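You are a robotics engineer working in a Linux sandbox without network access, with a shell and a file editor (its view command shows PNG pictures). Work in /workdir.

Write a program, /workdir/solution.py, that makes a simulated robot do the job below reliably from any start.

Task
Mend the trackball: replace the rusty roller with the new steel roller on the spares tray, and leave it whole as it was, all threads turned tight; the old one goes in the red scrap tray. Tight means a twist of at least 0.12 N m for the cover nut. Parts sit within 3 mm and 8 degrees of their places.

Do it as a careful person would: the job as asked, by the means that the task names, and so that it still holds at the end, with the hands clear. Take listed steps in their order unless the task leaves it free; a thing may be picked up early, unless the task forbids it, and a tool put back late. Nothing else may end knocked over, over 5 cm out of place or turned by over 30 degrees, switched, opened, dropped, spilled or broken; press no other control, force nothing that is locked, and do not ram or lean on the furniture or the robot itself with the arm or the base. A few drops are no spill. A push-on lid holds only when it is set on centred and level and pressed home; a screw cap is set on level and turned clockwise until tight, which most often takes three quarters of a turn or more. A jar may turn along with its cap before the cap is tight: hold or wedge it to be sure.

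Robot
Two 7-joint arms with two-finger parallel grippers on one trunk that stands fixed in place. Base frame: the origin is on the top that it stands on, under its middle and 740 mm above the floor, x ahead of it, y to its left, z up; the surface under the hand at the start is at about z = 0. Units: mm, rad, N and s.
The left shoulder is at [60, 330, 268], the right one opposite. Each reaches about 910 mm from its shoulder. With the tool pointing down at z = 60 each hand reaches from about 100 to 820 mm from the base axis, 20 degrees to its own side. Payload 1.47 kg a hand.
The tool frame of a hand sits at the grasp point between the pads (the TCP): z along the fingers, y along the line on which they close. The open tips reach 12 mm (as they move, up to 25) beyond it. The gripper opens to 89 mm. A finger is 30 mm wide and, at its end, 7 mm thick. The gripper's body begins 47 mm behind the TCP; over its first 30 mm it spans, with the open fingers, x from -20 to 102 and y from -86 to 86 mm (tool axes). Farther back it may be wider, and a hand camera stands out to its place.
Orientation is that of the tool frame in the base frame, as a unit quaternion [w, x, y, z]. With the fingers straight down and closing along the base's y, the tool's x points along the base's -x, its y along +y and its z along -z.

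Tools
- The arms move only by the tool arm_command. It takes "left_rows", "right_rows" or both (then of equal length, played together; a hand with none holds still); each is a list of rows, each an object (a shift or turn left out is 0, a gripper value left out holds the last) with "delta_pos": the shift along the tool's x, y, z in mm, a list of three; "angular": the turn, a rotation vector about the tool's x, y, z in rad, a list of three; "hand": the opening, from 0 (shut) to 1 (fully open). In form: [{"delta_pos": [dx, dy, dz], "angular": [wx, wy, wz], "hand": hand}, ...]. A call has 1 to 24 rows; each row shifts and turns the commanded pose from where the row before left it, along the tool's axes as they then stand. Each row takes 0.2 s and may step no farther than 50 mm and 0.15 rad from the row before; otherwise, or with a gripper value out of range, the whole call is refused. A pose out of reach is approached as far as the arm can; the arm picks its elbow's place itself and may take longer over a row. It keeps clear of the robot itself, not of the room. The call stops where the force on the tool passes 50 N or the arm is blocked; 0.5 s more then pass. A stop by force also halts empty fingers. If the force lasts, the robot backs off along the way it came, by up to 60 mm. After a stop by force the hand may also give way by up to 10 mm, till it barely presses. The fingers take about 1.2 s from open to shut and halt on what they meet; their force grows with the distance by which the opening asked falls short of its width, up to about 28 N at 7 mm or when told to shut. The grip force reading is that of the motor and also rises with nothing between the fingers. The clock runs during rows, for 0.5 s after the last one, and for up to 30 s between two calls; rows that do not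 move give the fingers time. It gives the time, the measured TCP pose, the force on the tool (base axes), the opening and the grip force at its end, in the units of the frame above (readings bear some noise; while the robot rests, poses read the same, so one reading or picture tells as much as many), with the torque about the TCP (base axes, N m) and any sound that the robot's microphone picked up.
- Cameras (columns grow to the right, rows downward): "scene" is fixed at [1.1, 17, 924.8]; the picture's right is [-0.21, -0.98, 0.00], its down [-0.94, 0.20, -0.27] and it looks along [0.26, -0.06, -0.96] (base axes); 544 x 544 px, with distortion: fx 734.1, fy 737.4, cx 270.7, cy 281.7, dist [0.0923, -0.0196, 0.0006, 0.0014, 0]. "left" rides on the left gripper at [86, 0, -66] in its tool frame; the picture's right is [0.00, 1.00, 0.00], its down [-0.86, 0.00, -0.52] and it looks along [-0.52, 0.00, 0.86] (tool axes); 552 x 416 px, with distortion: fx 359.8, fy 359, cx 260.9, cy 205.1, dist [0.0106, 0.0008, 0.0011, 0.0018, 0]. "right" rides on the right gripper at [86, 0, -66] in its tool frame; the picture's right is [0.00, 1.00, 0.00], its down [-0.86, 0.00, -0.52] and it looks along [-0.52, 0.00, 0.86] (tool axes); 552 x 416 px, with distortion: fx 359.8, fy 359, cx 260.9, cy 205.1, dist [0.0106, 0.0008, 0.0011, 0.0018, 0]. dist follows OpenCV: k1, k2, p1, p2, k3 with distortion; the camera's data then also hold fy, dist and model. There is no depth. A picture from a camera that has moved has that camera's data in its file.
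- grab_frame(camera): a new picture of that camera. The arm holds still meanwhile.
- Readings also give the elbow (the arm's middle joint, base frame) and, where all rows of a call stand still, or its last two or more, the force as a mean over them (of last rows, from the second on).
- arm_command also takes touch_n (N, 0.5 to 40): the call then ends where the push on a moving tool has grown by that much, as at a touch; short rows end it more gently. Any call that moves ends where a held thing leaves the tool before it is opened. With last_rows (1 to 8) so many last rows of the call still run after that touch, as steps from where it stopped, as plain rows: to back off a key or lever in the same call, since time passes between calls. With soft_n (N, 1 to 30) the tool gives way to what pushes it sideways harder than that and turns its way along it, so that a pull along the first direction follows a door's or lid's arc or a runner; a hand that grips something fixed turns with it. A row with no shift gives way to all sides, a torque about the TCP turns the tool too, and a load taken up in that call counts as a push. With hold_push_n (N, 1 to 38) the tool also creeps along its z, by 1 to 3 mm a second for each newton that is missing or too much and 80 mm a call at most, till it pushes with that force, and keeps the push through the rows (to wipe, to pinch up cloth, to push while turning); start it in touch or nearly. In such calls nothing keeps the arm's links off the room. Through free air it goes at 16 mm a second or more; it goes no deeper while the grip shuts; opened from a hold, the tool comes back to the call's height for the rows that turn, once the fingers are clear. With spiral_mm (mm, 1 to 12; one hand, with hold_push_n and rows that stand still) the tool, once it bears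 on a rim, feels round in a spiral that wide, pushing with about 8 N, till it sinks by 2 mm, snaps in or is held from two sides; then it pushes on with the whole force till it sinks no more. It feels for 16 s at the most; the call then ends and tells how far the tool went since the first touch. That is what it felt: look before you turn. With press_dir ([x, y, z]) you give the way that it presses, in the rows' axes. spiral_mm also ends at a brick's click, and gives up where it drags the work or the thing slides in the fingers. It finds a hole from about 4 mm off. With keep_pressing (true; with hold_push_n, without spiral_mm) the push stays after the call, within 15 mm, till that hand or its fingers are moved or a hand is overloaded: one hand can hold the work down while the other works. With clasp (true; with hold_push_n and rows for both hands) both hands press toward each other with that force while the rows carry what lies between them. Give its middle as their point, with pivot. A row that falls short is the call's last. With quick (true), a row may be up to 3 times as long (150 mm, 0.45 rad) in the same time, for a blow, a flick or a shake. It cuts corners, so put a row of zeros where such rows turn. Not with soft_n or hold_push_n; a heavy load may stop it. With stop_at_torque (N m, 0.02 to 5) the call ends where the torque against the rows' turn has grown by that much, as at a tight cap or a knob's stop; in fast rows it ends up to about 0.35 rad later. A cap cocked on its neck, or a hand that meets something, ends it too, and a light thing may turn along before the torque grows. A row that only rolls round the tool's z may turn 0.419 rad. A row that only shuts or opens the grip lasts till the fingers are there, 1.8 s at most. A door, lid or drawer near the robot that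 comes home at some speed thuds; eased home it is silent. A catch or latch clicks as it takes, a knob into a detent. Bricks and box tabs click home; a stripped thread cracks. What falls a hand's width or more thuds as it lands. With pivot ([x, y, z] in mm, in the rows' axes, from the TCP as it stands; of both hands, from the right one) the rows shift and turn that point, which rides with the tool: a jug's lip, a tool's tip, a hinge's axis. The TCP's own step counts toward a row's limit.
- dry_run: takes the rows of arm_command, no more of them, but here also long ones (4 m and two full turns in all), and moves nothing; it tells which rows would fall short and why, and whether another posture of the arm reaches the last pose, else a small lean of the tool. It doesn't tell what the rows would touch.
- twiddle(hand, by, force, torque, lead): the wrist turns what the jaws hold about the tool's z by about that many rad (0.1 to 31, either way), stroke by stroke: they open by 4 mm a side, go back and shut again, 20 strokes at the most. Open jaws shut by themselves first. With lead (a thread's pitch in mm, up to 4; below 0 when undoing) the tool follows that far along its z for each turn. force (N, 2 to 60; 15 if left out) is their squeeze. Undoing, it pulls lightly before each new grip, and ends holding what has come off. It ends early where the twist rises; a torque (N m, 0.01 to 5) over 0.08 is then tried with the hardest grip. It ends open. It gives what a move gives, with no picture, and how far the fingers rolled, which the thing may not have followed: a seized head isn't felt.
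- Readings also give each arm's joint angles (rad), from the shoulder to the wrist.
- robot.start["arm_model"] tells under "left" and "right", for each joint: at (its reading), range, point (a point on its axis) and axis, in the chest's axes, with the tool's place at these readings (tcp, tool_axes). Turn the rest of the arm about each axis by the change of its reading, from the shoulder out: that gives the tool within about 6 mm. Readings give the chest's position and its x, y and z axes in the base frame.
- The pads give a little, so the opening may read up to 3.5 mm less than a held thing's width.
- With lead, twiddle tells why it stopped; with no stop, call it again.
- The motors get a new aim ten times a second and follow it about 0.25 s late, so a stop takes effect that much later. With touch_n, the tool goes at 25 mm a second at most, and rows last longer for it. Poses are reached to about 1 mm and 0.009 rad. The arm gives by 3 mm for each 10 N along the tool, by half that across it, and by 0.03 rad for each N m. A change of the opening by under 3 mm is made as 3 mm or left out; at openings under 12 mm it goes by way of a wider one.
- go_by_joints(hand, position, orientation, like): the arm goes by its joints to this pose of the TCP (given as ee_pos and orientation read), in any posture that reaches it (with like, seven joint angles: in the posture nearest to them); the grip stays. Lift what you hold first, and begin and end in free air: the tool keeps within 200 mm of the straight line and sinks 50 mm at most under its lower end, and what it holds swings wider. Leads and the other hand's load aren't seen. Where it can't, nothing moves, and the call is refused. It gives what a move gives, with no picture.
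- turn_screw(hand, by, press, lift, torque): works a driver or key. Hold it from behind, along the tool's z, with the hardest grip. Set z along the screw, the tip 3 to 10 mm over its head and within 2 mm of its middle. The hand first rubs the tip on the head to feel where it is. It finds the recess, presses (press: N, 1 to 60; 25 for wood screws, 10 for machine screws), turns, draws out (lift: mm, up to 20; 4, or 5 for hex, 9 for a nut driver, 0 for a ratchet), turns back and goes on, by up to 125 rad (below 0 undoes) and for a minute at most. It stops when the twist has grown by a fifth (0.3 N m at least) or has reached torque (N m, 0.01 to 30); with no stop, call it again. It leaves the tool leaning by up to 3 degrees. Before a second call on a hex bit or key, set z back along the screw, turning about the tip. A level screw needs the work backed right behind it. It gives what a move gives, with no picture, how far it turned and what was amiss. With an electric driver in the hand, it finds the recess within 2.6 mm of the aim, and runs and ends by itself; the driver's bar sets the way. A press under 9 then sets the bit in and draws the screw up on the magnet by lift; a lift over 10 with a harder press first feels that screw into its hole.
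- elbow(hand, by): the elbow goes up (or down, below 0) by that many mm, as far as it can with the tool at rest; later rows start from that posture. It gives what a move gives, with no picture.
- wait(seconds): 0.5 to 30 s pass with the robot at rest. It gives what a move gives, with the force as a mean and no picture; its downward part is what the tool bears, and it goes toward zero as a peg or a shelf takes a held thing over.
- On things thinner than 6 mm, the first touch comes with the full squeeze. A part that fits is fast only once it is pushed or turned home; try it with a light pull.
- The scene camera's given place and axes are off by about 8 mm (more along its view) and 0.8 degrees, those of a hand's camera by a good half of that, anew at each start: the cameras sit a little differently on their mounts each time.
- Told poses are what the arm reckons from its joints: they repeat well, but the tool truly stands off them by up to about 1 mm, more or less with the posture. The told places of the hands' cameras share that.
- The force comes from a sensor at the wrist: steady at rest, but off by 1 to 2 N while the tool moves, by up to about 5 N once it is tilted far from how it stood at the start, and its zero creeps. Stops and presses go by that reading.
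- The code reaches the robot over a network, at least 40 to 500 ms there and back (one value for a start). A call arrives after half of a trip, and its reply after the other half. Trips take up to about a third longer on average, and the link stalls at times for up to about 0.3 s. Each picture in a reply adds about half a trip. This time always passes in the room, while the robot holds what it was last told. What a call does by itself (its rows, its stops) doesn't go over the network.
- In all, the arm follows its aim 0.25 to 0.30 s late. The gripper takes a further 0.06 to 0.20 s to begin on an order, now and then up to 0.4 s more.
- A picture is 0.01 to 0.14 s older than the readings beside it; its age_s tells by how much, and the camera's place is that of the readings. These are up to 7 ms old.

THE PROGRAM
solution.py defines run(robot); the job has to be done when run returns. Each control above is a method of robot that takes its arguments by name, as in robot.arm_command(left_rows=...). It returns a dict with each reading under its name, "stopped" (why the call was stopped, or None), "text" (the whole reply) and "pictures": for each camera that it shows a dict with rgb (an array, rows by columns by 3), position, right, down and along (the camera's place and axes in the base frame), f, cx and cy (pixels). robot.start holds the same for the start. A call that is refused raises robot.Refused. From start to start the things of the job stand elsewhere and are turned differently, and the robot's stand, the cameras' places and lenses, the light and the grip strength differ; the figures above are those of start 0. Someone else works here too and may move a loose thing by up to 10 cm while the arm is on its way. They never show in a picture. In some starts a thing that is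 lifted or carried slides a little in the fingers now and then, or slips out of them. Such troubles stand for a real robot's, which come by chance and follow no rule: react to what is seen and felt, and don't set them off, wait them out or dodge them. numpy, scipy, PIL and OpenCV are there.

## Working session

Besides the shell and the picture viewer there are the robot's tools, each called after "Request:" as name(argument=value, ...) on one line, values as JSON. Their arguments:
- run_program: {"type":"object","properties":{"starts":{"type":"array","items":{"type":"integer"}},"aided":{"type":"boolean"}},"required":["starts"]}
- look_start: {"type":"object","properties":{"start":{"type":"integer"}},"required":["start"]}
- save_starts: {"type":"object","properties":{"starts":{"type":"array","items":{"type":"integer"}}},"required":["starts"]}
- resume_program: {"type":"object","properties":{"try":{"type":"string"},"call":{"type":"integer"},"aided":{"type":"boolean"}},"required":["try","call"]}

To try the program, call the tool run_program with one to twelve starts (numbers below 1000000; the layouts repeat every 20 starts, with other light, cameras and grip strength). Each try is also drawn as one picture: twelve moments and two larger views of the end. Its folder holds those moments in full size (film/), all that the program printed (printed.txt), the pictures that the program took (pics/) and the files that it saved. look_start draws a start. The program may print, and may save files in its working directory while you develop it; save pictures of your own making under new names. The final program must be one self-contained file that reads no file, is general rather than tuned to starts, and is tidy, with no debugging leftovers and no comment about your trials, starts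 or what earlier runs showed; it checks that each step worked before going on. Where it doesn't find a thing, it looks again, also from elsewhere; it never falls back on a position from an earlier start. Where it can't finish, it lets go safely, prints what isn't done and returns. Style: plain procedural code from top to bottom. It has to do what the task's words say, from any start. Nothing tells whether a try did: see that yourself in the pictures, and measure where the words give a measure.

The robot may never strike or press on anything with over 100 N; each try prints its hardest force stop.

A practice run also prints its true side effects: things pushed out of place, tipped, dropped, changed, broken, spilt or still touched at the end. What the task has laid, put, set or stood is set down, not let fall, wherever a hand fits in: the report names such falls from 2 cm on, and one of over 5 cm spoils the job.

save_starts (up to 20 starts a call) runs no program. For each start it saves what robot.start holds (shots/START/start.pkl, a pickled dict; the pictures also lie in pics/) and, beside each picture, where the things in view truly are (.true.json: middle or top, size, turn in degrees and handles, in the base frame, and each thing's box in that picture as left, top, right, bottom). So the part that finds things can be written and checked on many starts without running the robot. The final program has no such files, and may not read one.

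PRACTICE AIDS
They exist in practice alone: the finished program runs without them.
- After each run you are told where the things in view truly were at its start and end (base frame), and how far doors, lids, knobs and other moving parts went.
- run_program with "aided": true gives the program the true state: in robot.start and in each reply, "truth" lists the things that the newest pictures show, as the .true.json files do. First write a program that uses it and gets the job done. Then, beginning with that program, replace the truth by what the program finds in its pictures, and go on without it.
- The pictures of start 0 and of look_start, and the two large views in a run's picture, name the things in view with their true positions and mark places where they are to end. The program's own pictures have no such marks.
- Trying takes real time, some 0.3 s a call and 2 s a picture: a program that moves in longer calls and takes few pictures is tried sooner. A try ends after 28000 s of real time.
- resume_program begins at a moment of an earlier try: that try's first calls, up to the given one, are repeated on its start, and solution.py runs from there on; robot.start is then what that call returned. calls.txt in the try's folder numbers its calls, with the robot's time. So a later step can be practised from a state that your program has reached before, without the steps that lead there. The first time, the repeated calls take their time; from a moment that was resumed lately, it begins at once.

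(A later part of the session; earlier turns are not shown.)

```bash
cd /workdir && for s in 12 15; do echo "=== $s"; grep -v -E "threaded True|sink left" runs/021_start$s/log.txt | cut -c1-190; done
```

```text
=== 12
   7.3  > get_bearings (call 4)
  17.3    chart [442.  -2.  12.]
  42.4    calibrate [187.8 103.2   0.   45.9   0.    0. ] ERR [-0.2  0.2  0. ] yaw -0.1 tilt 0 [ -2.4 -38.3 -95.6   0.1   0.1  -0.1]
  42.4    chart [438.  -2.  12.]
  58.3    examine scrap tray v8 True [364.8 181.6  -0. ] -> [364.7 181.5  -0.   89.1  -0.   -0. ] ERR [-0.3  0.5 -0. ] yaw 0.1 tilt 0 0.78 0.78 0.78
  79.2    examine steel roller v10 True [243.7 -68.8   8. ] -> [243.6 -68.7   7.  350.5  -2.4  -0. ] ERR [ 0.6 -0.7 -1. ] yaw 1.5 tilt 0 0.48 0.47 0.47
  83.0  > take_nut_off nut (call 43)
  89.1    sight cover v11 True 0.69 [187.2 103.9   0.   45.9  -0.    0. ] ERR [-0.8  0.9  0. ] yaw -0.1 tilt 0
 213.5    threaded False 18.4 [139.9  55.   78.8]
 213.5    > put_aside (call 126)
 227.8  > take_nut_off nut (call 134)
 238.5    sight cover v12 True 0.56 [186.9 102.5   0.   45.8   0.    0. ] ERR [-0.1 -0.5  0. ] yaw -0.2 tilt 0
 351.3    threaded False 18.4 [234.7 150.9  78.6]
 351.3    > put_aside (call 209)
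 365.8  > take_cover_off (call 217)
 382.0    chart [438.  -2.  12.]
 389.4    sight cover v16 True 0.64 [186.5 102.7  -0.   45.6   0.   -0. ] ERR [-0.5  0.7 -0. ] yaw -0.4 tilt 0
 396.7    take cover gap 57.2 force 27.5 [  0.3   0.  -64.1 -89.8  -0.   -0.1]
 396.7    > put_aside (call 236)
 421.4    examine cover v18 True [350.6   0.7 -34. ] -> [350.9   0.7 -34.4  90.6  -0.2  -0.1] ERR [-0.3 -0.5 -0.4] yaw 0.6 tilt 0 0.77 0.76 0.76
 436.2  > take_ball_out (call 258)
 439.8    sight ball v21 True 0.66 [186.9 102.3  41.   45.6   0.   -0. ] ERR [-0.1  0.3 -0. ] yaw 0.0 tilt 0
 447.4    take ball gap 50.4 force 27.0 [  0.3   0.  -16.1   0.    0.    0. ]
 452.5    refit ball v22 0.55 [  0.3   0.2 -15.7  -0.   -0.   -0. ] ERR [-0.3  0.2  0.1] yaw 0.0 tilt 0
 452.5    sight cover v22 True 0.57 [350.8   0.8 -34.4  90.6  -0.2  -0.1] ERR [-0.3 -0.3 -0.4] yaw 0.6 tilt 0
 471.1    examine ball v24 True [350.6   0.6  35.6] -> [351.2   1.   35.2  90.6   0.   -0. ] ERR [ 0.2 -0.  -0.8] yaw 0.0 tilt 0 0.84 0.84 0.84
 473.4  > find_rusty_roller (call 282)
 483.6    sight case v26 True 0.72 [186.6 103.   -0.   45.6   0.   -0. ] ERR [-0.4  1.  -0. ] yaw -0.4 tilt 0
 486.1  > scrap_old_roller (call 290)
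 490.1    sight rusty roller v27 True 0.50 [ 203.5   85.7   22.  -134.7   -0.     0. ] ERR [-0.5 -0.3  0. ] yaw -0.7 tilt 0
 497.6    take rusty roller gap 10.0 force 27.4 [   0.2    0.   -21.2 -179.9   -0.     0.1]
 502.9    refit rusty roller v28 0.53 [  -0.    -0.1  -21.  -179.7    0.1    0.1] ERR [-0.5 -0.4 -0.4] yaw 0.5 tilt 1
 502.9    sight scrap tray v28 True 0.62 [364.6 180.5  -0.   89.3  -0.    0. ] ERR [-0.4 -0.5 -0. ] yaw 0.3 tilt 0
 526.7    examine rusty roller v30 True [364.6 180.5  12.4] -> [367.9 182.6  11.5 119.1  -1.    0. ] ERR [-0.1  0.6 -0.5] yaw 0.1 tilt 40 0.40 0.28 0.11
 530.6  > fit_new_roller (call 315)
 535.6    sight steel roller v31 True 0.46 [243.2 -68.5   7.  348.9  -2.4  -0. ] ERR [ 0.2 -0.5 -1. ] yaw -0.1 tilt 0
 543.8    take steel roller gap 10.0 force 28.0 [  0.1   0.  -21.6  -0.2  -2.6   0. ]
 548.5    refit steel roller v32 0.55 [ -0.7  -0.1 -21.3   0.2   0.   -0. ] ERR [-0.2 -0.8 -0.3] yaw -0.2 tilt 2
 548.5    sight case v32 True 0.52 [187.  101.7  -0.   45.5   0.   -0. ] ERR [ 0.  -0.3 -0. ] yaw 0.5 tilt 0
 568.1    examine steel roller v34 True [203.5  85.5  22. ] -> [202.9  85.3  21.4  44.4   1.4  -0. ] ERR [-0.1  0.3 -0.6] yaw -0.6 tilt 0 0.50 0.31 0.29
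 571.8  > put_ball_in (call 339)
 576.6    sight ball v35 True 0.82 [351.5   1.   35.2  90.6  -0.   -0. ] ERR [ 0.5 -0.  -0.8] yaw 0.0 tilt 0
 584.4    take ball gap 50.4 force 27.3 [  0.    0.  -16.7   0.    0.    0. ]
 589.3    refit ball v36 0.50 [ -1.4  -0.1 -17.1   0.   -0.   -0. ] ERR [-0.9 -1.1 -1.4] yaw 0.0 tilt 1
 589.3    sight case v36 True 0.43 [186.8 101.7  -0.   45.5   0.   -0. ] ERR [-0.2 -0.3 -0. ] yaw 0.5 tilt 0
 608.6    examine ball v38 True [186.8 101.7  41. ] -> [186.6 101.5  40.8  45.5   0.    0. ] ERR [-0.4 -0.5 -0.2] yaw 0.0 tilt 4 0.61 0.61 0.60
 610.8  > put_cover_on (call 363)
 610.8    > find case (call 363)
 620.5      examine case v40 True [186.8 101.7  -0. ] -> [186.9 102.   -0.  405.4   0.    0. ] ERR [-0.1 -0.  -0. ] yaw 0.4 tilt 0 0.72 0.72 0.72
 627.0    sight cover v41 True 0.74 [351.2   0.7 -34.4  90.5  -0.2  -0.1] ERR [ 0.1 -0.5 -0.4] yaw 0.5 tilt 0
 635.7    take cover gap 57.2 force 27.7 [  1.    0.  -64.1  89.9  -0.3  -0.5]
 637.7    CALL 380 stopped in row 5 (right hand): the held thing left the tool; the commanded pose is now the measured one [] False [350.8   1.4  93.4   0.7  -0.1  -0.2] [0.3, -0.1, 0.0] 22.
 637.7    !! put_cover_on the arm was stopped on its way
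 638.7  > put_cover_on (call 381)
 638.7    > find cover (call 381)
 649.9      examine cover v43 True [350.8   1.4 -34. ] -> [351.4   1.1 -34.1  90.6  -0.2  -0.3] ERR [ 0.1 -0.1 -0.1] yaw 0.6 tilt 0 0.78 0.77 0.77
 649.9    > find case (call 388)
 662.0      examine case v45 True [186.9 102.   -0. ] -> [186.9 102.1  -0.  405.4  -0.   -0. ] ERR [-0.1  0.1 -0. ] yaw 0.4 tilt 0 0.71 0.71 0.71
 668.5    sight cover v46 True 0.75 [351.8   0.8 -34.1  90.6  -0.2  -0.3] ERR [ 0.5 -0.4 -0.1] yaw 0.6 tilt 0
 677.2    take cover gap 57.2 force 28.3 [  0.1   0.  -64.3  90.   -0.6  -0.5]
 682.5    refit cover v47 0.35 [ -0.7   0.2 -66.7  90.1  -0.3   0.1] ERR [-0.6 -0.6 -0.2] yaw 0.5 tilt 1
 705.5    examine cover v49 True [186.9 102.1  -0. ] -> [187.6 102.4  -0.3  45.2  -0.2   0.1] ERR [ 0.5  0.2 -0.3] yaw 0.2 tilt 0 0.77 0.77 0.76
 708.6  > put_nut_on nut (call 420)
 710.4    > start_nut nut (call 421)
 716.6      sight nut v50 True 0.70 [229.7   0.8   6.  161.    0.   -0. ] ERR [-0.3 -0.2  0. ] yaw 0.0 tilt 0
 724.8      take nut gap 18.4 force 27.8 [ -0.    0.  -22.3   0.    0.    0. ]
 728.7      refit nut v51 0.71 [ -0.2   0.  -22.   -0.    0.   -0. ] ERR [-0.1 -0.4  0.1] yaw 0.0 tilt 0
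 728.7      sight cover v51 True 0.54 [187.1 102.3  -0.3  45.3  -0.2   0.1] ERR [ 0.   0.1 -0.3] yaw 0.3 tilt 0
 738.2      twist -180 False [139.1  53.5  70.7 -21.6   0.    0. ] [-0.1, -2.1, 2.8] [0.02, 0.04, 0.01] [1800, 1890]
 751.7    sight cover v52 True 0.65 [187.6 102.   -0.3  45.2  -0.2   0.1] ERR [ 0.5 -0.1 -0.3] yaw 0.2 tilt 0
 836.7    twist -225 False [139.3  53.3  66.9 -66.6   0.2  -0.1] [-1.7, 1.7, -0.2] [0.05, 0.01, -0.01] [269, 1890]
 850.4    twist -225 True [139.6  52.7  66.2  23.5  -0.3  -0.1] [-0.6, 0.3, -0.2] [0.01, 0.0, -0.13] [44, 1890]
 903.2    firm_up 0.150 28.1
 908.1  > put_nut_on nut (call 550)
 909.6    > start_nut nut (call 551)
 915.4      sight nut v53 True 0.75 [ 271.3  200.3    6.  -155.    -0.    -0. ] ERR [ 0.3  0.3 -0. ] yaw 0.0 tilt 0
 923.5      take nut gap 19.6 force 27.9 [ -0.4   0.  -22.    0.    0.    0. ]
 933.0      refit nut v54 0.67 [ -0.1   0.1 -21.6   0.   -0.    0. ] ERR [-0.3 -0.1  0.5] yaw 0.0 tilt 0
 933.0      sight cover v54 True 0.60 [187.3 101.1  -0.3  45.4  -0.2   0.1] ERR [ 0.3 -0.1 -0.3] yaw 0.4 tilt 0
 942.8      twist -180 False [235.2 149.1  70.4  24.7  -0.1  -0. ] [2.1, 0.0, 1.9] [-0.01, 0.03, -0.03] [0, 1890]
 956.2    sight cover v55 True 0.59 [188.4 100.9  -0.3  45.4  -0.2   0.1] ERR [ 0.3 -0.3 -0.3] yaw 0.4 tilt 0
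1034.7    twist -270 False [235.1 149.2  66.7 -64.8  -0.3   0. ] [-1.5, 0.5, -0.2] [0.0, 0.02, -0.02] [0, 270]
1047.0    twist -270 True [235.2 149.1  65.7 125.9   0.    0. ] [0.3, -0.4, -0.3] [0.03, 0.03, -0.13] [0, 0]
1100.4    firm_up 0.120 27.9
1108.9    twist -270 True [235.4 149.   65.7 204.2   0.1   0. ] [-0.5, -1.7, 0.1] [-0.02, 0.04, 0.0] [0, 0]
1159.7    firm_up 0.160 27.7
1163.3  > slide_back (call 727)
1166.7  END cpu 48 calls 730 pics 56
=== 15
   8.4  > get_bearings (call 4)
  19.7    chart [ 440.    4. -116.]
  46.4    calibrate [ 211.8 -103.9    0.    43.4    0.     0. ] ERR [-0.2  0.1 -0. ] yaw 0.4 tilt 0 [   1.   -45.8 -103.2   -0.7    0.4   -0.4]
  46.4    chart [ 444.    4. -114.]
  64.0    examine scrap tray v8 True [345.6 126.5  -0. ] -> [345.6 126.4  -0.   89.9   0.   -0. ] ERR [-0.4  1.4 -0. ] yaw -0.1 tilt 0 0.77 0.77 0.77
  91.3    examine steel roller v10 True [  57.  -187.5    8. ] -> [  56.8 -186.4    7.3  125.9   -1.    -0. ] ERR [-0.2  0.6 -0.7] yaw -0.1 tilt 0 0.43 0.43 0.32
  95.4  > take_nut_off nut (call 44)
  97.6    > slide [12. 12.] (call 45)
 104.3      sight cover v11 True 0.64 [ 211.9 -103.6   -0.    43.2   -0.     0. ] ERR [-0.1  0.4 -0. ] yaw 0.2 tilt 0
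 127.1      examine cover v13 True [ 213.3 -102.1   -0. ] -> [ 213.2 -102.1   -0.2   43.6   -0.1    0.1] ERR [ 0.2  0.9 -0.2] yaw -0.4 tilt 0 0.79 0.79 0.79
 135.1    sight cover v14 True 0.64 [ 213.2 -102.6   -0.2   43.6   -0.1    0.1] ERR [ 0.1  0.3 -0.2] yaw -0.4 tilt 0
 135.1    !! take_nut_off there is no room to turn the nut
 137.0  > take_nut_off nut (call 68)
 138.2    > slide [ 6. 12.] (call 69)
 148.6      sight cover v15 True 0.63 [ 213.6 -102.3   -0.2   43.6   -0.1    0.1] ERR [ 0.6  0.6 -0.2] yaw -0.4 tilt 0
 171.1      examine cover v17 True [ 213.9 -100.6   -0.2] -> [ 213.5 -100.7   -0.3   43.7   -0.1    0.1] ERR [ 0.5  0.2 -0.3] yaw -0.3 tilt 0 0.79 0.79 0.79
 179.2    sight cover v18 True 0.64 [ 213.2 -100.8   -0.3   43.7   -0.1    0.1] ERR [ 0.2  0.  -0.3] yaw -0.3 tilt 0
 288.7    threaded False 18.4 [ 164.2 -148.3   78.4]
 288.7    > put_aside (call 152)
 305.2  > take_nut_off nut (call 160)
 306.9    > slide [ 6. 12.] (call 161)
 311.2      sight cover v19 True 0.61 [ 212.7 -101.6   -0.3   44.1   -0.1    0.1] ERR [-0.3  1.3 -0.3] yaw 0.1 tilt 0
 333.4      examine cover v21 True [ 213.3 -100.1   -0.3] -> [ 212.8 -100.5    0.    44.1   -0.2    0.1] ERR [-0.2  0.3  0. ] yaw 0.1 tilt 0 0.80 0.80 0.80
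 341.7    sight cover v22 False 0.45 [ 212.8 -100.8    0.    44.    -0.2    0.1] ERR [-0.2  0.   0. ] yaw 0.0 tilt 0
 341.7    > find cover (call 183)
 357.5      examine cover v24 True [ 212.8 -100.5    0. ] -> [ 212.9 -100.4   -0.    44.    -0.2    0.2] ERR [-0.1  0.4 -0. ] yaw 0.0 tilt 0 0.81 0.80 0.80
 365.7    sight cover v25 False 0.44 [ 212.8 -100.4   -0.    43.9   -0.2    0.2] ERR [-0.2  0.4 -0. ] yaw -0.1 tilt 0
 365.7    > find cover (call 195)
 380.9      examine cover v27 True [ 212.9 -100.4   -0. ] -> [ 212.8 -100.5   -0.2   44.1   -0.1    0.1] ERR [-0.2  0.4 -0.2] yaw 0.1 tilt 0 0.80 0.80 0.80
 389.2    sight cover v28 True 0.46 [ 213.  -100.5   -0.2   44.    -0.1    0.1] ERR [-0.   0.4 -0.2] yaw 0.0 tilt 0
 504.7    threaded False 18.4 [262.3 -52.6  77.8]
 504.7    > put_aside (call 267)
 519.9  > take_cover_off (call 275)
 537.0    chart [ 444.    4. -116.]
 545.1    sight cover v32 True 0.64 [ 212.5 -100.8   -0.2   43.9   -0.1    0.1] ERR [-0.5  1.1 -0.2] yaw -0.1 tilt 0
 553.2    take cover gap 57.2 force 27.6 [  0.2   0.  -63.6 -89.9  -0.3   0.2]
 553.2    > put_aside (call 294)
 580.4    examine cover v34 True [210.4 109.8 -34. ] -> [211.  110.7 -34.5  88.8  -0.2   0. ] ERR [-0.   0.5 -0.5] yaw -0.2 tilt 0 0.78 0.78 0.25
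 595.1  > take_ball_out (call 316)
 599.5    sight ball v37 True 0.65 [ 213.3 -101.8   40.8   44.    -0.1    0.1] ERR [ 0.3  0.2 -0.2] yaw 0.0 tilt 0
 607.9    take ball gap 50.4 force 27.7 [ -0.1   0.  -16.2   0.    0.    0. ]
 613.6    refit ball v38 0.56 [  0.7   0.1 -15.9   0.    0.   -0. ] ERR [-0.4  1.4 -0.1] yaw 0.0 tilt 1
 613.6    sight cover v38 True 0.60 [210.9 110.8 -34.5  88.8  -0.2   0. ] ERR [-0.1  0.6 -0.5] yaw -0.2 tilt 0
 633.9    examine ball v40 True [210.9 110.5  35.5] -> [211.7 111.   35.2  88.8  -0.   -0. ] ERR [-0.3  1.  -0.8] yaw 0.0 tilt 1 0.86 0.85 0.85
 636.4  > find_rusty_roller (call 340)
 646.4    sight case v42 True 0.70 [ 212.6 -100.4   -0.2   44.1   -0.1    0.1] ERR [-0.4  1.6 -0.2] yaw 0.1 tilt 0
 649.2  > scrap_old_roller (call 348)
 654.1    sight rusty roller v43 True 0.45 [ 228.7 -117.3   21.7 -136.     0.1   -0.1] ERR [-0.3  1.7 -0.3] yaw -0.0 tilt 0
 662.6    take rusty roller gap 10.0 force 28.2 [ -0.4   0.  -21.3 179.7   0.3   0.2]
 670.6    refit rusty roller v44 0.47 [  0.1  -0.1 -21.4 179.9   0.5   0.2] ERR [-0.7  0.8 -0.5] yaw -0.1 tilt 0
 670.6    sight scrap tray v44 True 0.60 [344.8 128.2  -0.   89.8   0.    0. ] ERR [-1.2  3.2 -0. ] yaw -0.2 tilt 0
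 697.3    examine rusty roller v46 True [344.8 128.2  12.4] -> [320.4 127.6  12.2  89.5  -1.4  -0. ] ERR [-0.6  1.6  0.2] yaw 0.5 tilt 27 0.46 0.19 0.12
 701.5  > fit_new_roller (call 374)
 709.2    sight steel roller v47 True 0.51 [  56.5 -187.     7.3  126.1   -1.    -0. ] ERR [-0.5 -0.  -0.7] yaw 0.1 tilt 0
 718.4    take steel roller gap 15.6 force 27.9 [   8.     0.4  -25.7 -179.9  -15.9   -0.5]
 718.4    > put_aside (call 382)
 746.2    sight steel roller v48 True 0.46 [ 319.4 -170.     8.   127.3   -0.    -0. ] ERR [0.4 1.  0. ] yaw 1.3 tilt 0
 755.3    take steel roller gap 10.0 force 27.4 [  0.2   0.  -20.7  -0.2   0.2  -0.4]
 760.2    refit steel roller v49 0.55 [ -0.1   0.1 -21.   -0.    0.1  -0.4] ERR [ 0.6  0.5 -0.2] yaw 0.0 tilt 0
 760.2    sight case v49 True 0.60 [ 213.6 -101.4   -0.2   44.2   -0.1    0.1] ERR [ 0.7  0.6 -0.2] yaw 0.2 tilt 0
 780.4    examine steel roller v51 True [ 229.7 -117.9   21.7] -> [ 229.  -117.9   21.2   44.1    1.3   -0. ] ERR [ 0.   0.1 -0.8] yaw -0.9 tilt 15 0.43 0.43 0.19
 784.5  > put_ball_in (call 415)
 790.0    sight ball v52 True 0.82 [211.3 110.9  35.2  88.8  -0.   -0. ] ERR [-0.7  0.9 -0.8] yaw 0.0 tilt 1
 798.8    take ball gap 50.4 force 27.8 [ -0.8   0.  -16.9   0.    0.    0. ]
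 804.3    refit ball v53 0.47 [ -2.4  -0.  -17.9   0.    0.   -0. ] ERR [-0.5 -0.8 -1.5] yaw 0.0 tilt 1
 804.3    sight case v53 True 0.52 [ 213.2 -101.3   -0.2   44.2   -0.1    0.1] ERR [ 0.2  0.7 -0.2] yaw 0.2 tilt 0
 825.0    examine ball v55 True [ 213.2 -101.4   40.8] -> [ 213.  -101.5   40.5   44.2    0.     0. ] ERR [ 0.   0.5 -0.5] yaw 0.0 tilt 7 0.64 0.64 0.63
 827.6  > put_cover_on (call 439)
 827.6    > find case (call 439)
 838.1      examine case v57 True [ 213.2 -101.3   -0.2] -> [ 212.9 -100.9   -0.    44.1    0.    -0. ] ERR [-0.1  1.1 -0. ] yaw 0.1 tilt 0 0.70 0.70 0.70
 848.7    sight cover v58 True 0.81 [210.2 109.7 -34.5  88.8  -0.2   0. ] ERR [-0.8  0.5 -0.5] yaw -0.2 tilt 0
 858.0    take cover gap 57.2 force 27.7 [ -0.1   0.  -64.3 -89.9  -0.1   0.3]
 864.0    refit cover v59 0.43 [ -0.4  -0.  -64.4 -89.8  -0.1   0.3] ERR [-0.4  0.8 -0.9] yaw -0.0 tilt 1
 884.6    examine cover v61 True [ 212.9 -100.9   -0. ] -> [213.3 -99.9  -0.   43.9  -0.1   0.2] ERR [ 0.3  0.9 -0. ] yaw -0.1 tilt 0 0.80 0.80 0.80
 888.1  > put_nut_on nut (call 470)
 890.2    > slide [ 6. 12.] (call 471)
 897.0      sight cover v62 True 0.62 [ 213.3 -100.    -0.    43.9   -0.1    0.2] ERR [ 0.3  0.8 -0. ] yaw -0.1 tilt 0
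 918.6      examine cover v64 True [213.6 -99.9  -0. ] -> [ 213.8 -100.1   -0.3   43.9   -0.1    0.2] ERR [-0.2  0.8 -0.3] yaw -0.1 tilt 0 0.80 0.80 0.80
 918.6    > start_nut nut (call 489)
 928.1      sight nut v65 True 0.72 [ 270.4 -189.2    6.   149.7    0.     0. ] ERR [ 0.4  0.8 -0. ] yaw 0.0 tilt 0
 936.8      take nut gap 18.4 force 27.4 [ -0.2   0.  -21.4   0.    0.    0. ]
 941.6      refit nut v66 0.73 [  0.1  -0.  -20.9   0.   -0.    0. ] ERR [-0.8  0.5  0.3] yaw 0.0 tilt 1
 941.6      sight cover v66 True 0.53 [ 213.7 -100.4   -0.3   43.9   -0.1    0.2] ERR [-0.3  0.5 -0.3] yaw -0.1 tilt 0
 951.9      twist -180 False [ 165.8 -147.6   70.    14.9   -0.4    0.2] [2.4, 1.4, 2.0] [-0.12, -0.16, 0.02] [1620, 1620]
 966.7    sight cover v67 True 0.65 [ 214.  -101.4   -0.3   44.4   -0.1    0.2] ERR [-0.   0.5 -0.3] yaw 0.4 tilt 0
 966.7    !! put_nut_on there is no room to turn the nut
 968.6  > put_nut_on nut (call 515)
 969.7    > slide [ 6. 12.] (call 516)
 975.1      sight cover v68 True 0.63 [ 213.6 -101.3   -0.3   44.3   -0.1    0.2] ERR [-0.4  0.6 -0.3] yaw 0.3 tilt 0
 997.0      examine cover v70 True [215.8 -97.4  -0.3] -> [215.8 -97.1  -0.2  44.1  -0.1   0.1] ERR [-0.3  0.8 -0.2] yaw 0.1 tilt 0 0.81 0.81 0.80
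1008.9    sight cover v71 True 0.64 [215.9 -97.7  -0.2  44.1  -0.1   0.1] ERR [-0.1  0.2 -0.2] yaw 0.1 tilt 0
1080.8    twist -270 False [ 166.2 -146.5   66.1  -75.2   -0.2   -0.1] [-3.6, -1.3, 0.4] [-0.09, 0.16, 0.02] [359, 1620]
1100.8    twist -270 False [ 166.4 -146.    66.1  -75.    -0.    -0.3] [0.7, 2.1, 0.1] [-0.17, -0.03, 0.02] [89, 1620]
1114.3    twist -270 True [ 166.9 -146.3   65.7  103.3   -0.2    0.1] [-0.1, 1.1, 0.5] [-0.15, -0.04, -0.15] [0, 1620]
1172.4    firm_up 0.210 27.5
1176.9  > put_nut_on nut (call 635)
1178.6    > slide [ 0. 12.] (call 636)
1182.9      sight cover v72 True 0.64 [214.7 -99.1  -0.2  44.5  -0.1   0.1] ERR [-0.3  0.8 -0.2] yaw 0.5 tilt 0
1205.3      examine cover v74 True [214.2 -89.7  -0.2] -> [214.3 -89.9  -0.4  44.2  -0.    0.2] ERR [ 0.4  1.  -0.4] yaw 0.2 tilt 0 0.80 0.80 0.80
1205.3    > start_nut nut (call 654)
1212.2      sight nut v75 True 0.74 [ 310.9   -9.6    6.  -171.2   -0.    -0. ] ERR [ 0.9  0.4 -0. ] yaw 0.0 tilt 0
1220.9      !! start_nut the grip on the nut missed
1220.9    !! put_nut_on the grip on the nut missed
1224.7  > put_nut_on nut (call 664)
1226.0    > find nut (call 665)
1237.5      examine nut v77 False [310.9  -9.6   6. ] -> [ 310.9   -9.6    6.  -171.2   -0.    -0. ] ERR [-47.1  48.4  -0. ] yaw 0.0 tilt 0 0.11 0.10 0.09
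1250.2      chart [ 444.    4. -114.]
1263.2      examine nut v82 True [357.9 -56.7   6. ] -> [358.6 -56.9   5.5   0.   -0.    0. ] ERR [ 0.6  1.1 -0.5] yaw 0.0 tilt 0 0.75 0.75 0.75
1263.2    > start_nut nut (call 689)
1269.7      sight nut v83 True 0.85 [358.3 -57.    5.5   0.    0.   -0. ] ERR [ 0.3  1.  -0.5] yaw 0.0 tilt 0
1278.6      take nut gap 20.0 force 27.7 [  0.    0.  -22.5   0.    0.    0. ]
1286.4      refit nut v84 0.66 [  0.7   0.1 -22.2  -0.   -0.   -0. ] ERR [-0.1  0.4  0.1] yaw 0.0 tilt 0
1286.4      sight cover v84 True 0.54 [214.7 -90.4  -0.4  44.3  -0.    0.2] ERR [ 0.8  0.5 -0.4] yaw 0.3 tilt 0
1296.8      twist -180 False [264.7 -43.7  70.9   9.6  -0.4   0.1] [3.6, 2.3, 1.4] [-0.22, -0.2, 0.01] [0, 1620]
1312.0    sight cover v85 True 0.56 [214.4 -91.   -0.4  43.3  -0.    0.2] ERR [-0.6  0.9 -0.4] yaw -0.7 tilt 0
1383.4    twist -270 False [263.  -44.5  66.3 -80.3   0.2   0.1] [-0.8, 1.8, 0.2] [-0.22, -0.06, -0.02] [0, 358]
1403.2    twist -270 False [263.2 -44.9  65.8 -80.5  -0.1  -0.2] [2.8, 1.6, 0.0] [-0.18, 0.0, 0.02] [0, 89]
1417.4    twist -270 True [263.5 -45.   65.9  81.8   0.    0.3] [-0.4, 1.2, -0.1] [-0.12, -0.06, -0.14] [0, 0]
1476.2    firm_up 0.170 27.9
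1480.5  > slide_back (call 813)
1480.5    > slide [ -4.3 -18.1] (call 813)
1484.6      sight cover v86 True 0.60 [213.9 -92.5  -0.4  43.4  -0.    0.2] ERR [-0.1  1.4 -0.4] yaw 0.4 tilt 0
1507.2      examine cover v88 True [ 210.5 -109.4   -0.4] -> [ 208.2 -111.1    0.3   43.7   -0.1    0.2] ERR [0.3 0.8 0.3] yaw -0.3 tilt 0 0.81 0.81 0.81
1513.1  END cpu 66 calls 834 pics 89
```

```bash
cd /workdir && for s in 8 17 5 19; do echo "=== $s"; grep -v -E "threaded True|sink left" runs/021_start$s/log.txt | cut -c1-210 | head -60; done
```

```text
=== 8
   7.5  > get_bearings (call 4)
  16.5    chart [ 446.    4. -142.]
  39.5    calibrate [ 154.6 -106.1    0.   103.4    0.     0. ] ERR [-0.4 -0.1  0. ] yaw 0.4 tilt 0 [ -1.9 -39.7 -95.4   0.1   0.5   0.3]
  39.5    chart [ 448.    4. -142.]
  54.5    examine scrap tray v8 True [368.6  79.8  -0. ] -> [368.1  79.7   0.   83.3  -0.    0. ] ERR [0.1 0.7 0. ] yaw 0.3 tilt 0 0.78 0.78 0.78
  73.9    examine steel roller v10 True [ 366.6 -158.5    8. ] -> [ 366.5 -159.3    7.1  146.9    2.6   -0. ] ERR [ 0.5 -0.3 -0.9] yaw 1.9 tilt 0 0.49 0.49 0.49
  77.7  > take_nut_off nut (call 43)
  79.4    > slide [18. 24.] (call 44)
  83.5      sight cover v11 True 0.63 [ 154.6 -106.3    0.   103.4   -0.     0. ] ERR [-0.4 -0.3  0. ] yaw 0.4 tilt 0
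 103.8      examine cover v13 True [ 156.5 -105.3    0. ] -> [ 155.4 -105.9    0.1  103.6   -0.1   -0.1] ERR [0.4 0.  0.1] yaw -0.4 tilt 0 0.81 0.81 0.81
 107.4    !! take_nut_off there is no room to turn the nut
 108.4  > take_nut_off nut (call 64)
 109.3    > slide [18. 24.] (call 65)
 112.7      sight cover v14 True 0.63 [ 155.3 -105.8    0.1  103.7   -0.1   -0.1] ERR [0.3 0.1 0.1] yaw -0.3 tilt 0
 133.1      examine cover v16 True [ 156.3 -104.5    0.1] -> [ 156.1 -105.    -0.1  103.9   -0.1   -0.1] ERR [ 0.  -0.  -0.1] yaw -0.1 tilt 0 0.81 0.81 0.81
 136.9    !! take_nut_off there is no room to turn the nut
 137.8  > take_nut_off nut (call 85)
 138.7    > slide [12. 24.] (call 86)
 142.2      sight cover v17 True 0.62 [ 156.4 -104.8   -0.1  103.9   -0.1   -0.1] ERR [ 0.4  0.1 -0.1] yaw -0.1 tilt 0
 163.1      examine cover v19 True [ 156.9 -103.7   -0.1] -> [ 156.4 -104.     0.1  104.    -0.1   -0.1] ERR [ 0.3 -0.1  0.1] yaw -0.0 tilt 0 0.81 0.81 0.81
 167.1    !! take_nut_off there is no room to turn the nut
 168.0  > take_nut_off nut (call 106)
 168.9    > slide [12. 24.] (call 107)
 172.1      sight cover v20 True 0.64 [ 157.  -103.9    0.1  104.    -0.1   -0.1] ERR [0.9 0.  0.1] yaw -0.0 tilt 0
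 192.5      examine cover v22 True [ 158.1 -101.4    0.1] -> [ 157.1 -102.     0.3  104.2   -0.1   -0.1] ERR [ 0.  -0.   0.3] yaw 0.2 tilt 0 0.81 0.81 0.81
 196.1    !! take_nut_off there is no room to turn the nut
 197.0  > take_nut_off nut (call 127)
 197.9    > slide [ 6. 24.] (call 128)
 201.4      sight cover v23 True 0.62 [ 157.5 -102.     0.3  104.2   -0.1   -0.1] ERR [ 0.4 -0.   0.3] yaw 0.2 tilt 0
 221.9      examine cover v25 True [ 158.1 -100.9    0.3] -> [ 157.8 -101.     0.1  104.3   -0.    -0.2] ERR [-0.3 -0.1  0.1] yaw 0.3 tilt 0 0.82 0.81 0.81
 225.6    !! take_nut_off there is no room to turn the nut
 226.6  > take_nut_off nut (call 148)
 227.5    > slide [ 6. 24.] (call 149)
 230.7      sight cover v26 True 0.63 [ 158.1 -100.8    0.1  104.3   -0.    -0.2] ERR [-0.1  0.1  0.1] yaw 0.3 tilt 0
 251.0      examine cover v28 True [ 158.3 -100.     0.1] -> [ 158.  -100.6    0.1  104.4   -0.    -0.1] ERR [-0.  -0.6  0.1] yaw 0.4 tilt 0 0.81 0.81 0.81
 254.6    !! take_nut_off there is no room to turn the nut
 257.6  END cpu 34 calls 171 pics 29
=== 17
   8.8  > get_bearings (call 4)
  19.7    chart [ 466.    1. -140.]
  45.4    calibrate [ 193.2 -115.6    0.    56.9    0.     0. ] ERR [0.2 0.4 0. ] yaw -0.1 tilt 0 [  -4.4  -42.2 -110.     0.2   -0.1    0.4]
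  45.4    chart [ 476.    1. -136.]
  62.2    examine scrap tray v8 True [382.1  47.3  -0. ] -> [382.1  46.5  -0.  106.7  -0.   -0. ] ERR [ 0.1  0.5 -0. ] yaw -0.3 tilt 0 0.75 0.75 0.75
  83.5    examine steel roller v10 True [ 331.4 -195.1    8. ] -> [ 331.4 -194.8    8.1    5.7    0.6    0. ] ERR [0.4 0.2 0.1] yaw -0.3 tilt 0 0.47 0.47 0.47
  87.5  > take_nut_off nut (call 43)
  89.6    > slide [12. 36.] (call 44)
  97.6      sight cover v11 True 0.62 [ 192.9 -115.4   -0.    56.9    0.    -0. ] ERR [-0.1  0.6 -0. ] yaw -0.1 tilt 0
 118.9      examine cover v13 True [ 194.5 -111.8   -0. ] -> [ 194.7 -112.5   -0.    56.8   -0.1   -0.1] ERR [ 0.6  0.5 -0. ] yaw -0.2 tilt 0 0.81 0.81 0.80
 123.1    !! take_nut_off there is no room to turn the nut
 124.2  > take_nut_off nut (call 64)
 125.2    > slide [18. 30.] (call 65)
 132.4      sight cover v14 True 0.62 [ 194.3 -112.5   -0.    56.7   -0.1   -0.1] ERR [ 0.2  0.4 -0. ] yaw -0.3 tilt 0
 153.6      examine cover v16 True [ 197.4 -106.6   -0. ] -> [ 197.5 -106.5   -0.1   56.6   -0.1    0. ] ERR [-0.6  0.4 -0.1] yaw -0.4 tilt 0 0.80 0.80 0.80
 157.8    !! take_nut_off there is no room to turn the nut
 158.9  > take_nut_off nut (call 85)
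 160.0    > slide [18. 24.] (call 86)
 167.2      sight cover v17 True 0.62 [ 197.6 -106.6   -0.1   56.6   -0.1    0. ] ERR [-0.5  0.2 -0.1] yaw -0.4 tilt 0
 189.1      examine cover v19 True [ 198.  -106.    -0.1] -> [ 197.9 -106.2   -0.5   56.7    0.    -0. ] ERR [-0.1 -0.2 -0.5] yaw -0.3 tilt 0 0.80 0.80 0.80
 193.3    !! take_nut_off there is no room to turn the nut
 194.3  > take_nut_off nut (call 106)
 195.4    > slide [12. 24.] (call 107)
 202.7      sight cover v20 True 0.62 [ 198.1 -106.1   -0.5   56.7    0.    -0. ] ERR [ 0.1 -0.  -0.5] yaw -0.3 tilt 0
 224.0      examine cover v22 True [201.5 -97.9  -0.5] -> [201.  -98.7  -0.1  56.6  -0.1  -0. ] ERR [-0.1  0.2 -0.1] yaw 0.6 tilt 0 0.81 0.81 0.80
 228.2    !! take_nut_off there is no room to turn the nut
 229.2  > take_nut_off nut (call 127)
 230.3    > slide [ 6. 18.] (call 128)
 237.4      sight cover v23 True 0.60 [200.5 -98.4  -0.1  56.6  -0.1  -0. ] ERR [-0.6  0.5 -0.1] yaw 0.6 tilt 0
 259.6      examine cover v25 True [201.2 -97.7  -0.1] -> [201.4 -98.6  -0.6  56.4  -0.    0. ] ERR [ 0.4  0.4 -0.6] yaw 0.4 tilt 0 0.80 0.80 0.80
 263.8    !! take_nut_off there is no room to turn the nut
 264.9  > take_nut_off nut (call 148)
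 266.0    > slide [ 6. 18.] (call 149)
 273.2      sight cover v26 True 0.63 [201.6 -98.4  -0.6  56.5  -0.    0. ] ERR [ 0.6  0.5 -0.6] yaw 0.5 tilt 0
 294.5      examine cover v28 True [201.7 -97.3  -0.6] -> [201.3 -98.   -0.4  56.5  -0.1  -0. ] ERR [ 0.2 -0.1 -0.4] yaw 0.5 tilt 0 0.80 0.80 0.80
 298.8    !! take_nut_off there is no room to turn the nut
 302.3  END cpu 35 calls 171 pics 29
=== 5
   8.5  > get_bearings (call 4)
  18.5    chart [456.   2. -94.]
  42.0    calibrate [313.8 -99.3   0.   55.6   0.    0. ] ERR [-0.2 -0.3  0. ] yaw 0.6 tilt 0 [  -1.4  -43.1 -110.3   -0.5   -0.     0.1]
  42.0    chart [464.   2. -92.]
  58.3    examine scrap tray v8 True [372.8  94.4  -0. ] -> [373.   94.4  -0.   73.6  -0.    0. ] ERR [-0.   0.4 -0. ] yaw 0.6 tilt 0 0.80 0.80 0.79
  78.8    examine steel roller v10 True [ 342.  -307.4    8. ] -> [ 341.2 -307.7   14.7   40.1   20.4    0. ] ERR [-0.8  0.3 -0.3] yaw 1.1 tilt 43 0.48 0.12 0.11
  82.8  > take_nut_off nut (call 42)
  88.7    sight cover v11 True 0.68 [313.8 -99.3  -0.   55.6   0.    0. ] ERR [-0.2 -0.3 -0. ] yaw 0.6 tilt 0
 189.5    threaded False 18.4 [ 274.4 -156.2   77.8]
 189.5    > put_aside (call 107)
 205.0  > take_nut_off nut (call 115)
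 207.6    !! take_nut_off there is no way for the arm to get there
 208.6  > take_nut_off nut (call 118)
 210.7    !! take_nut_off there is no way for the arm to get there
 211.7  > take_nut_off nut (call 121)
 213.7    !! take_nut_off there is no way for the arm to get there
 214.8  > take_nut_off nut (call 124)
 216.8    !! take_nut_off there is no way for the arm to get there
 217.9  > take_nut_off nut (call 127)
 219.9    !! take_nut_off there is no way for the arm to get there
 220.9  > take_nut_off nut (call 130)
 223.0    !! take_nut_off there is no way for the arm to get there
 226.2  END cpu 24 calls 135 pics 12
=== 19
   7.9  > get_bearings (call 4)
  17.9    chart [448.  -5. -84.]
  42.1    calibrate [219.  -92.5   0.   93.6   0.    0. ] ERR [ 0.  -0.5  0. ] yaw -0.4 tilt 0 [  2.  -40.3 -99.9   0.5   0.3   0.1]
  42.1    chart [450.  -5. -88.]
  58.2    examine scrap tray v8 True [357.1  47.8   0. ] -> [357.1  50.5   0.   87.7  -0.    0. ] ERR [ 0.1 -0.5  0. ] yaw -0.3 tilt 0 0.79 0.79 0.79
  79.7    examine steel roller v10 False [  94.8 -470.1    8. ] -> None  0.16 0.15 0.12
  83.6    !! get_bearings there is no way for the arm to get there
  85.2  > get_bearings (call 44)
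  86.2    !! get_bearings there is no way for the arm to get there
  87.3  > get_bearings (call 46)
  88.3    !! get_bearings there is no way for the arm to get there
  89.4  > get_bearings (call 48)
  90.4    !! get_bearings there is no way for the arm to get there
  91.5  > get_bearings (call 50)
  92.5    !! get_bearings there is no way for the arm to get there
  93.6  > get_bearings (call 52)
  94.6    !! get_bearings there is no way for the arm to get there
  97.9  END cpu 24 calls 56 pics 11
```

```bash
cd /workdir && ls runs/021_start8 | head -50; sed -n 44,64p runs/021_start8/calls.txt | cut -c1-400; grep -E "sink left" runs/021_start8/log.txt | cut -c1-200
```

```text
calls.txt
film
film.png
log.txt
meta.pkl
pics
printed.txt
solution.py
v000.png
v001.png
v002.png
v003.png
v004.png
v005.png
v006.png
v007.png
v008.png
v009.png
v010.png
v011.png
v012.png
v013.png
v014.png
v015.png
v016.png
v017.png
v018.png
v019.png
v020.png
v021.png
v022.png
v023.png
v024.png
v025.png
v026.png
v027.png
v028.png
44 79.4 s arm_command
45 81.2 s arm_command
46 81.4 s dry_run
47 83.5 s arm_command
48 83.7 s grab_frame
49 85.5 s arm_command
50 86.4 s arm_command
51 88.1 s arm_command
52 90.2 s arm_command
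53 91.6 s arm_command
54 92.9 s arm_command
55 94.2 s arm_command
56 95.5 s arm_command
57 95.7 s dry_run
58 99.6 s arm_command
59 99.8 s grab_frame
60 100.1 s dry_run
61 103.8 s arm_command
62 104.0 s grab_frame
63 107.4 s arm_command
64 108.4 s arm_command
  88.1      sink left 0.1 xy [ 0.5 -0.3] [ 154.6 -106.3   64.    13.4    0.     0. ] [0.1, 0.0, 0.3]
 117.5      sink left 0.0 xy [0.6 0.5] [ 155.3 -105.9   64.1   13.7    0.     0. ] [0.1, -0.1, 0.2]
 146.9      sink left 0.3 xy [0.7 0. ] [ 156.4 -104.8   63.9   13.9    0.     0. ] [-0.1, 0.1, 0.4]
 177.0      sink left -0.1 xy [-0.1  0.8] [ 156.9 -104.    64.1   14.     0.     0. ] [0.1, 0.2, 0.0]
 206.1      sink left 0.1 xy [ 0.1 -0.1] [ 157.4 -102.    64.3   14.2    0.     0. ] [-0.1, 0.1, 0.2]
 235.3      sink left 0.4 xy [ 0.1 -0.1] [ 158.  -100.9   64.1   14.3    0.     0. ] [0.1, 0.0, 0.2]
```

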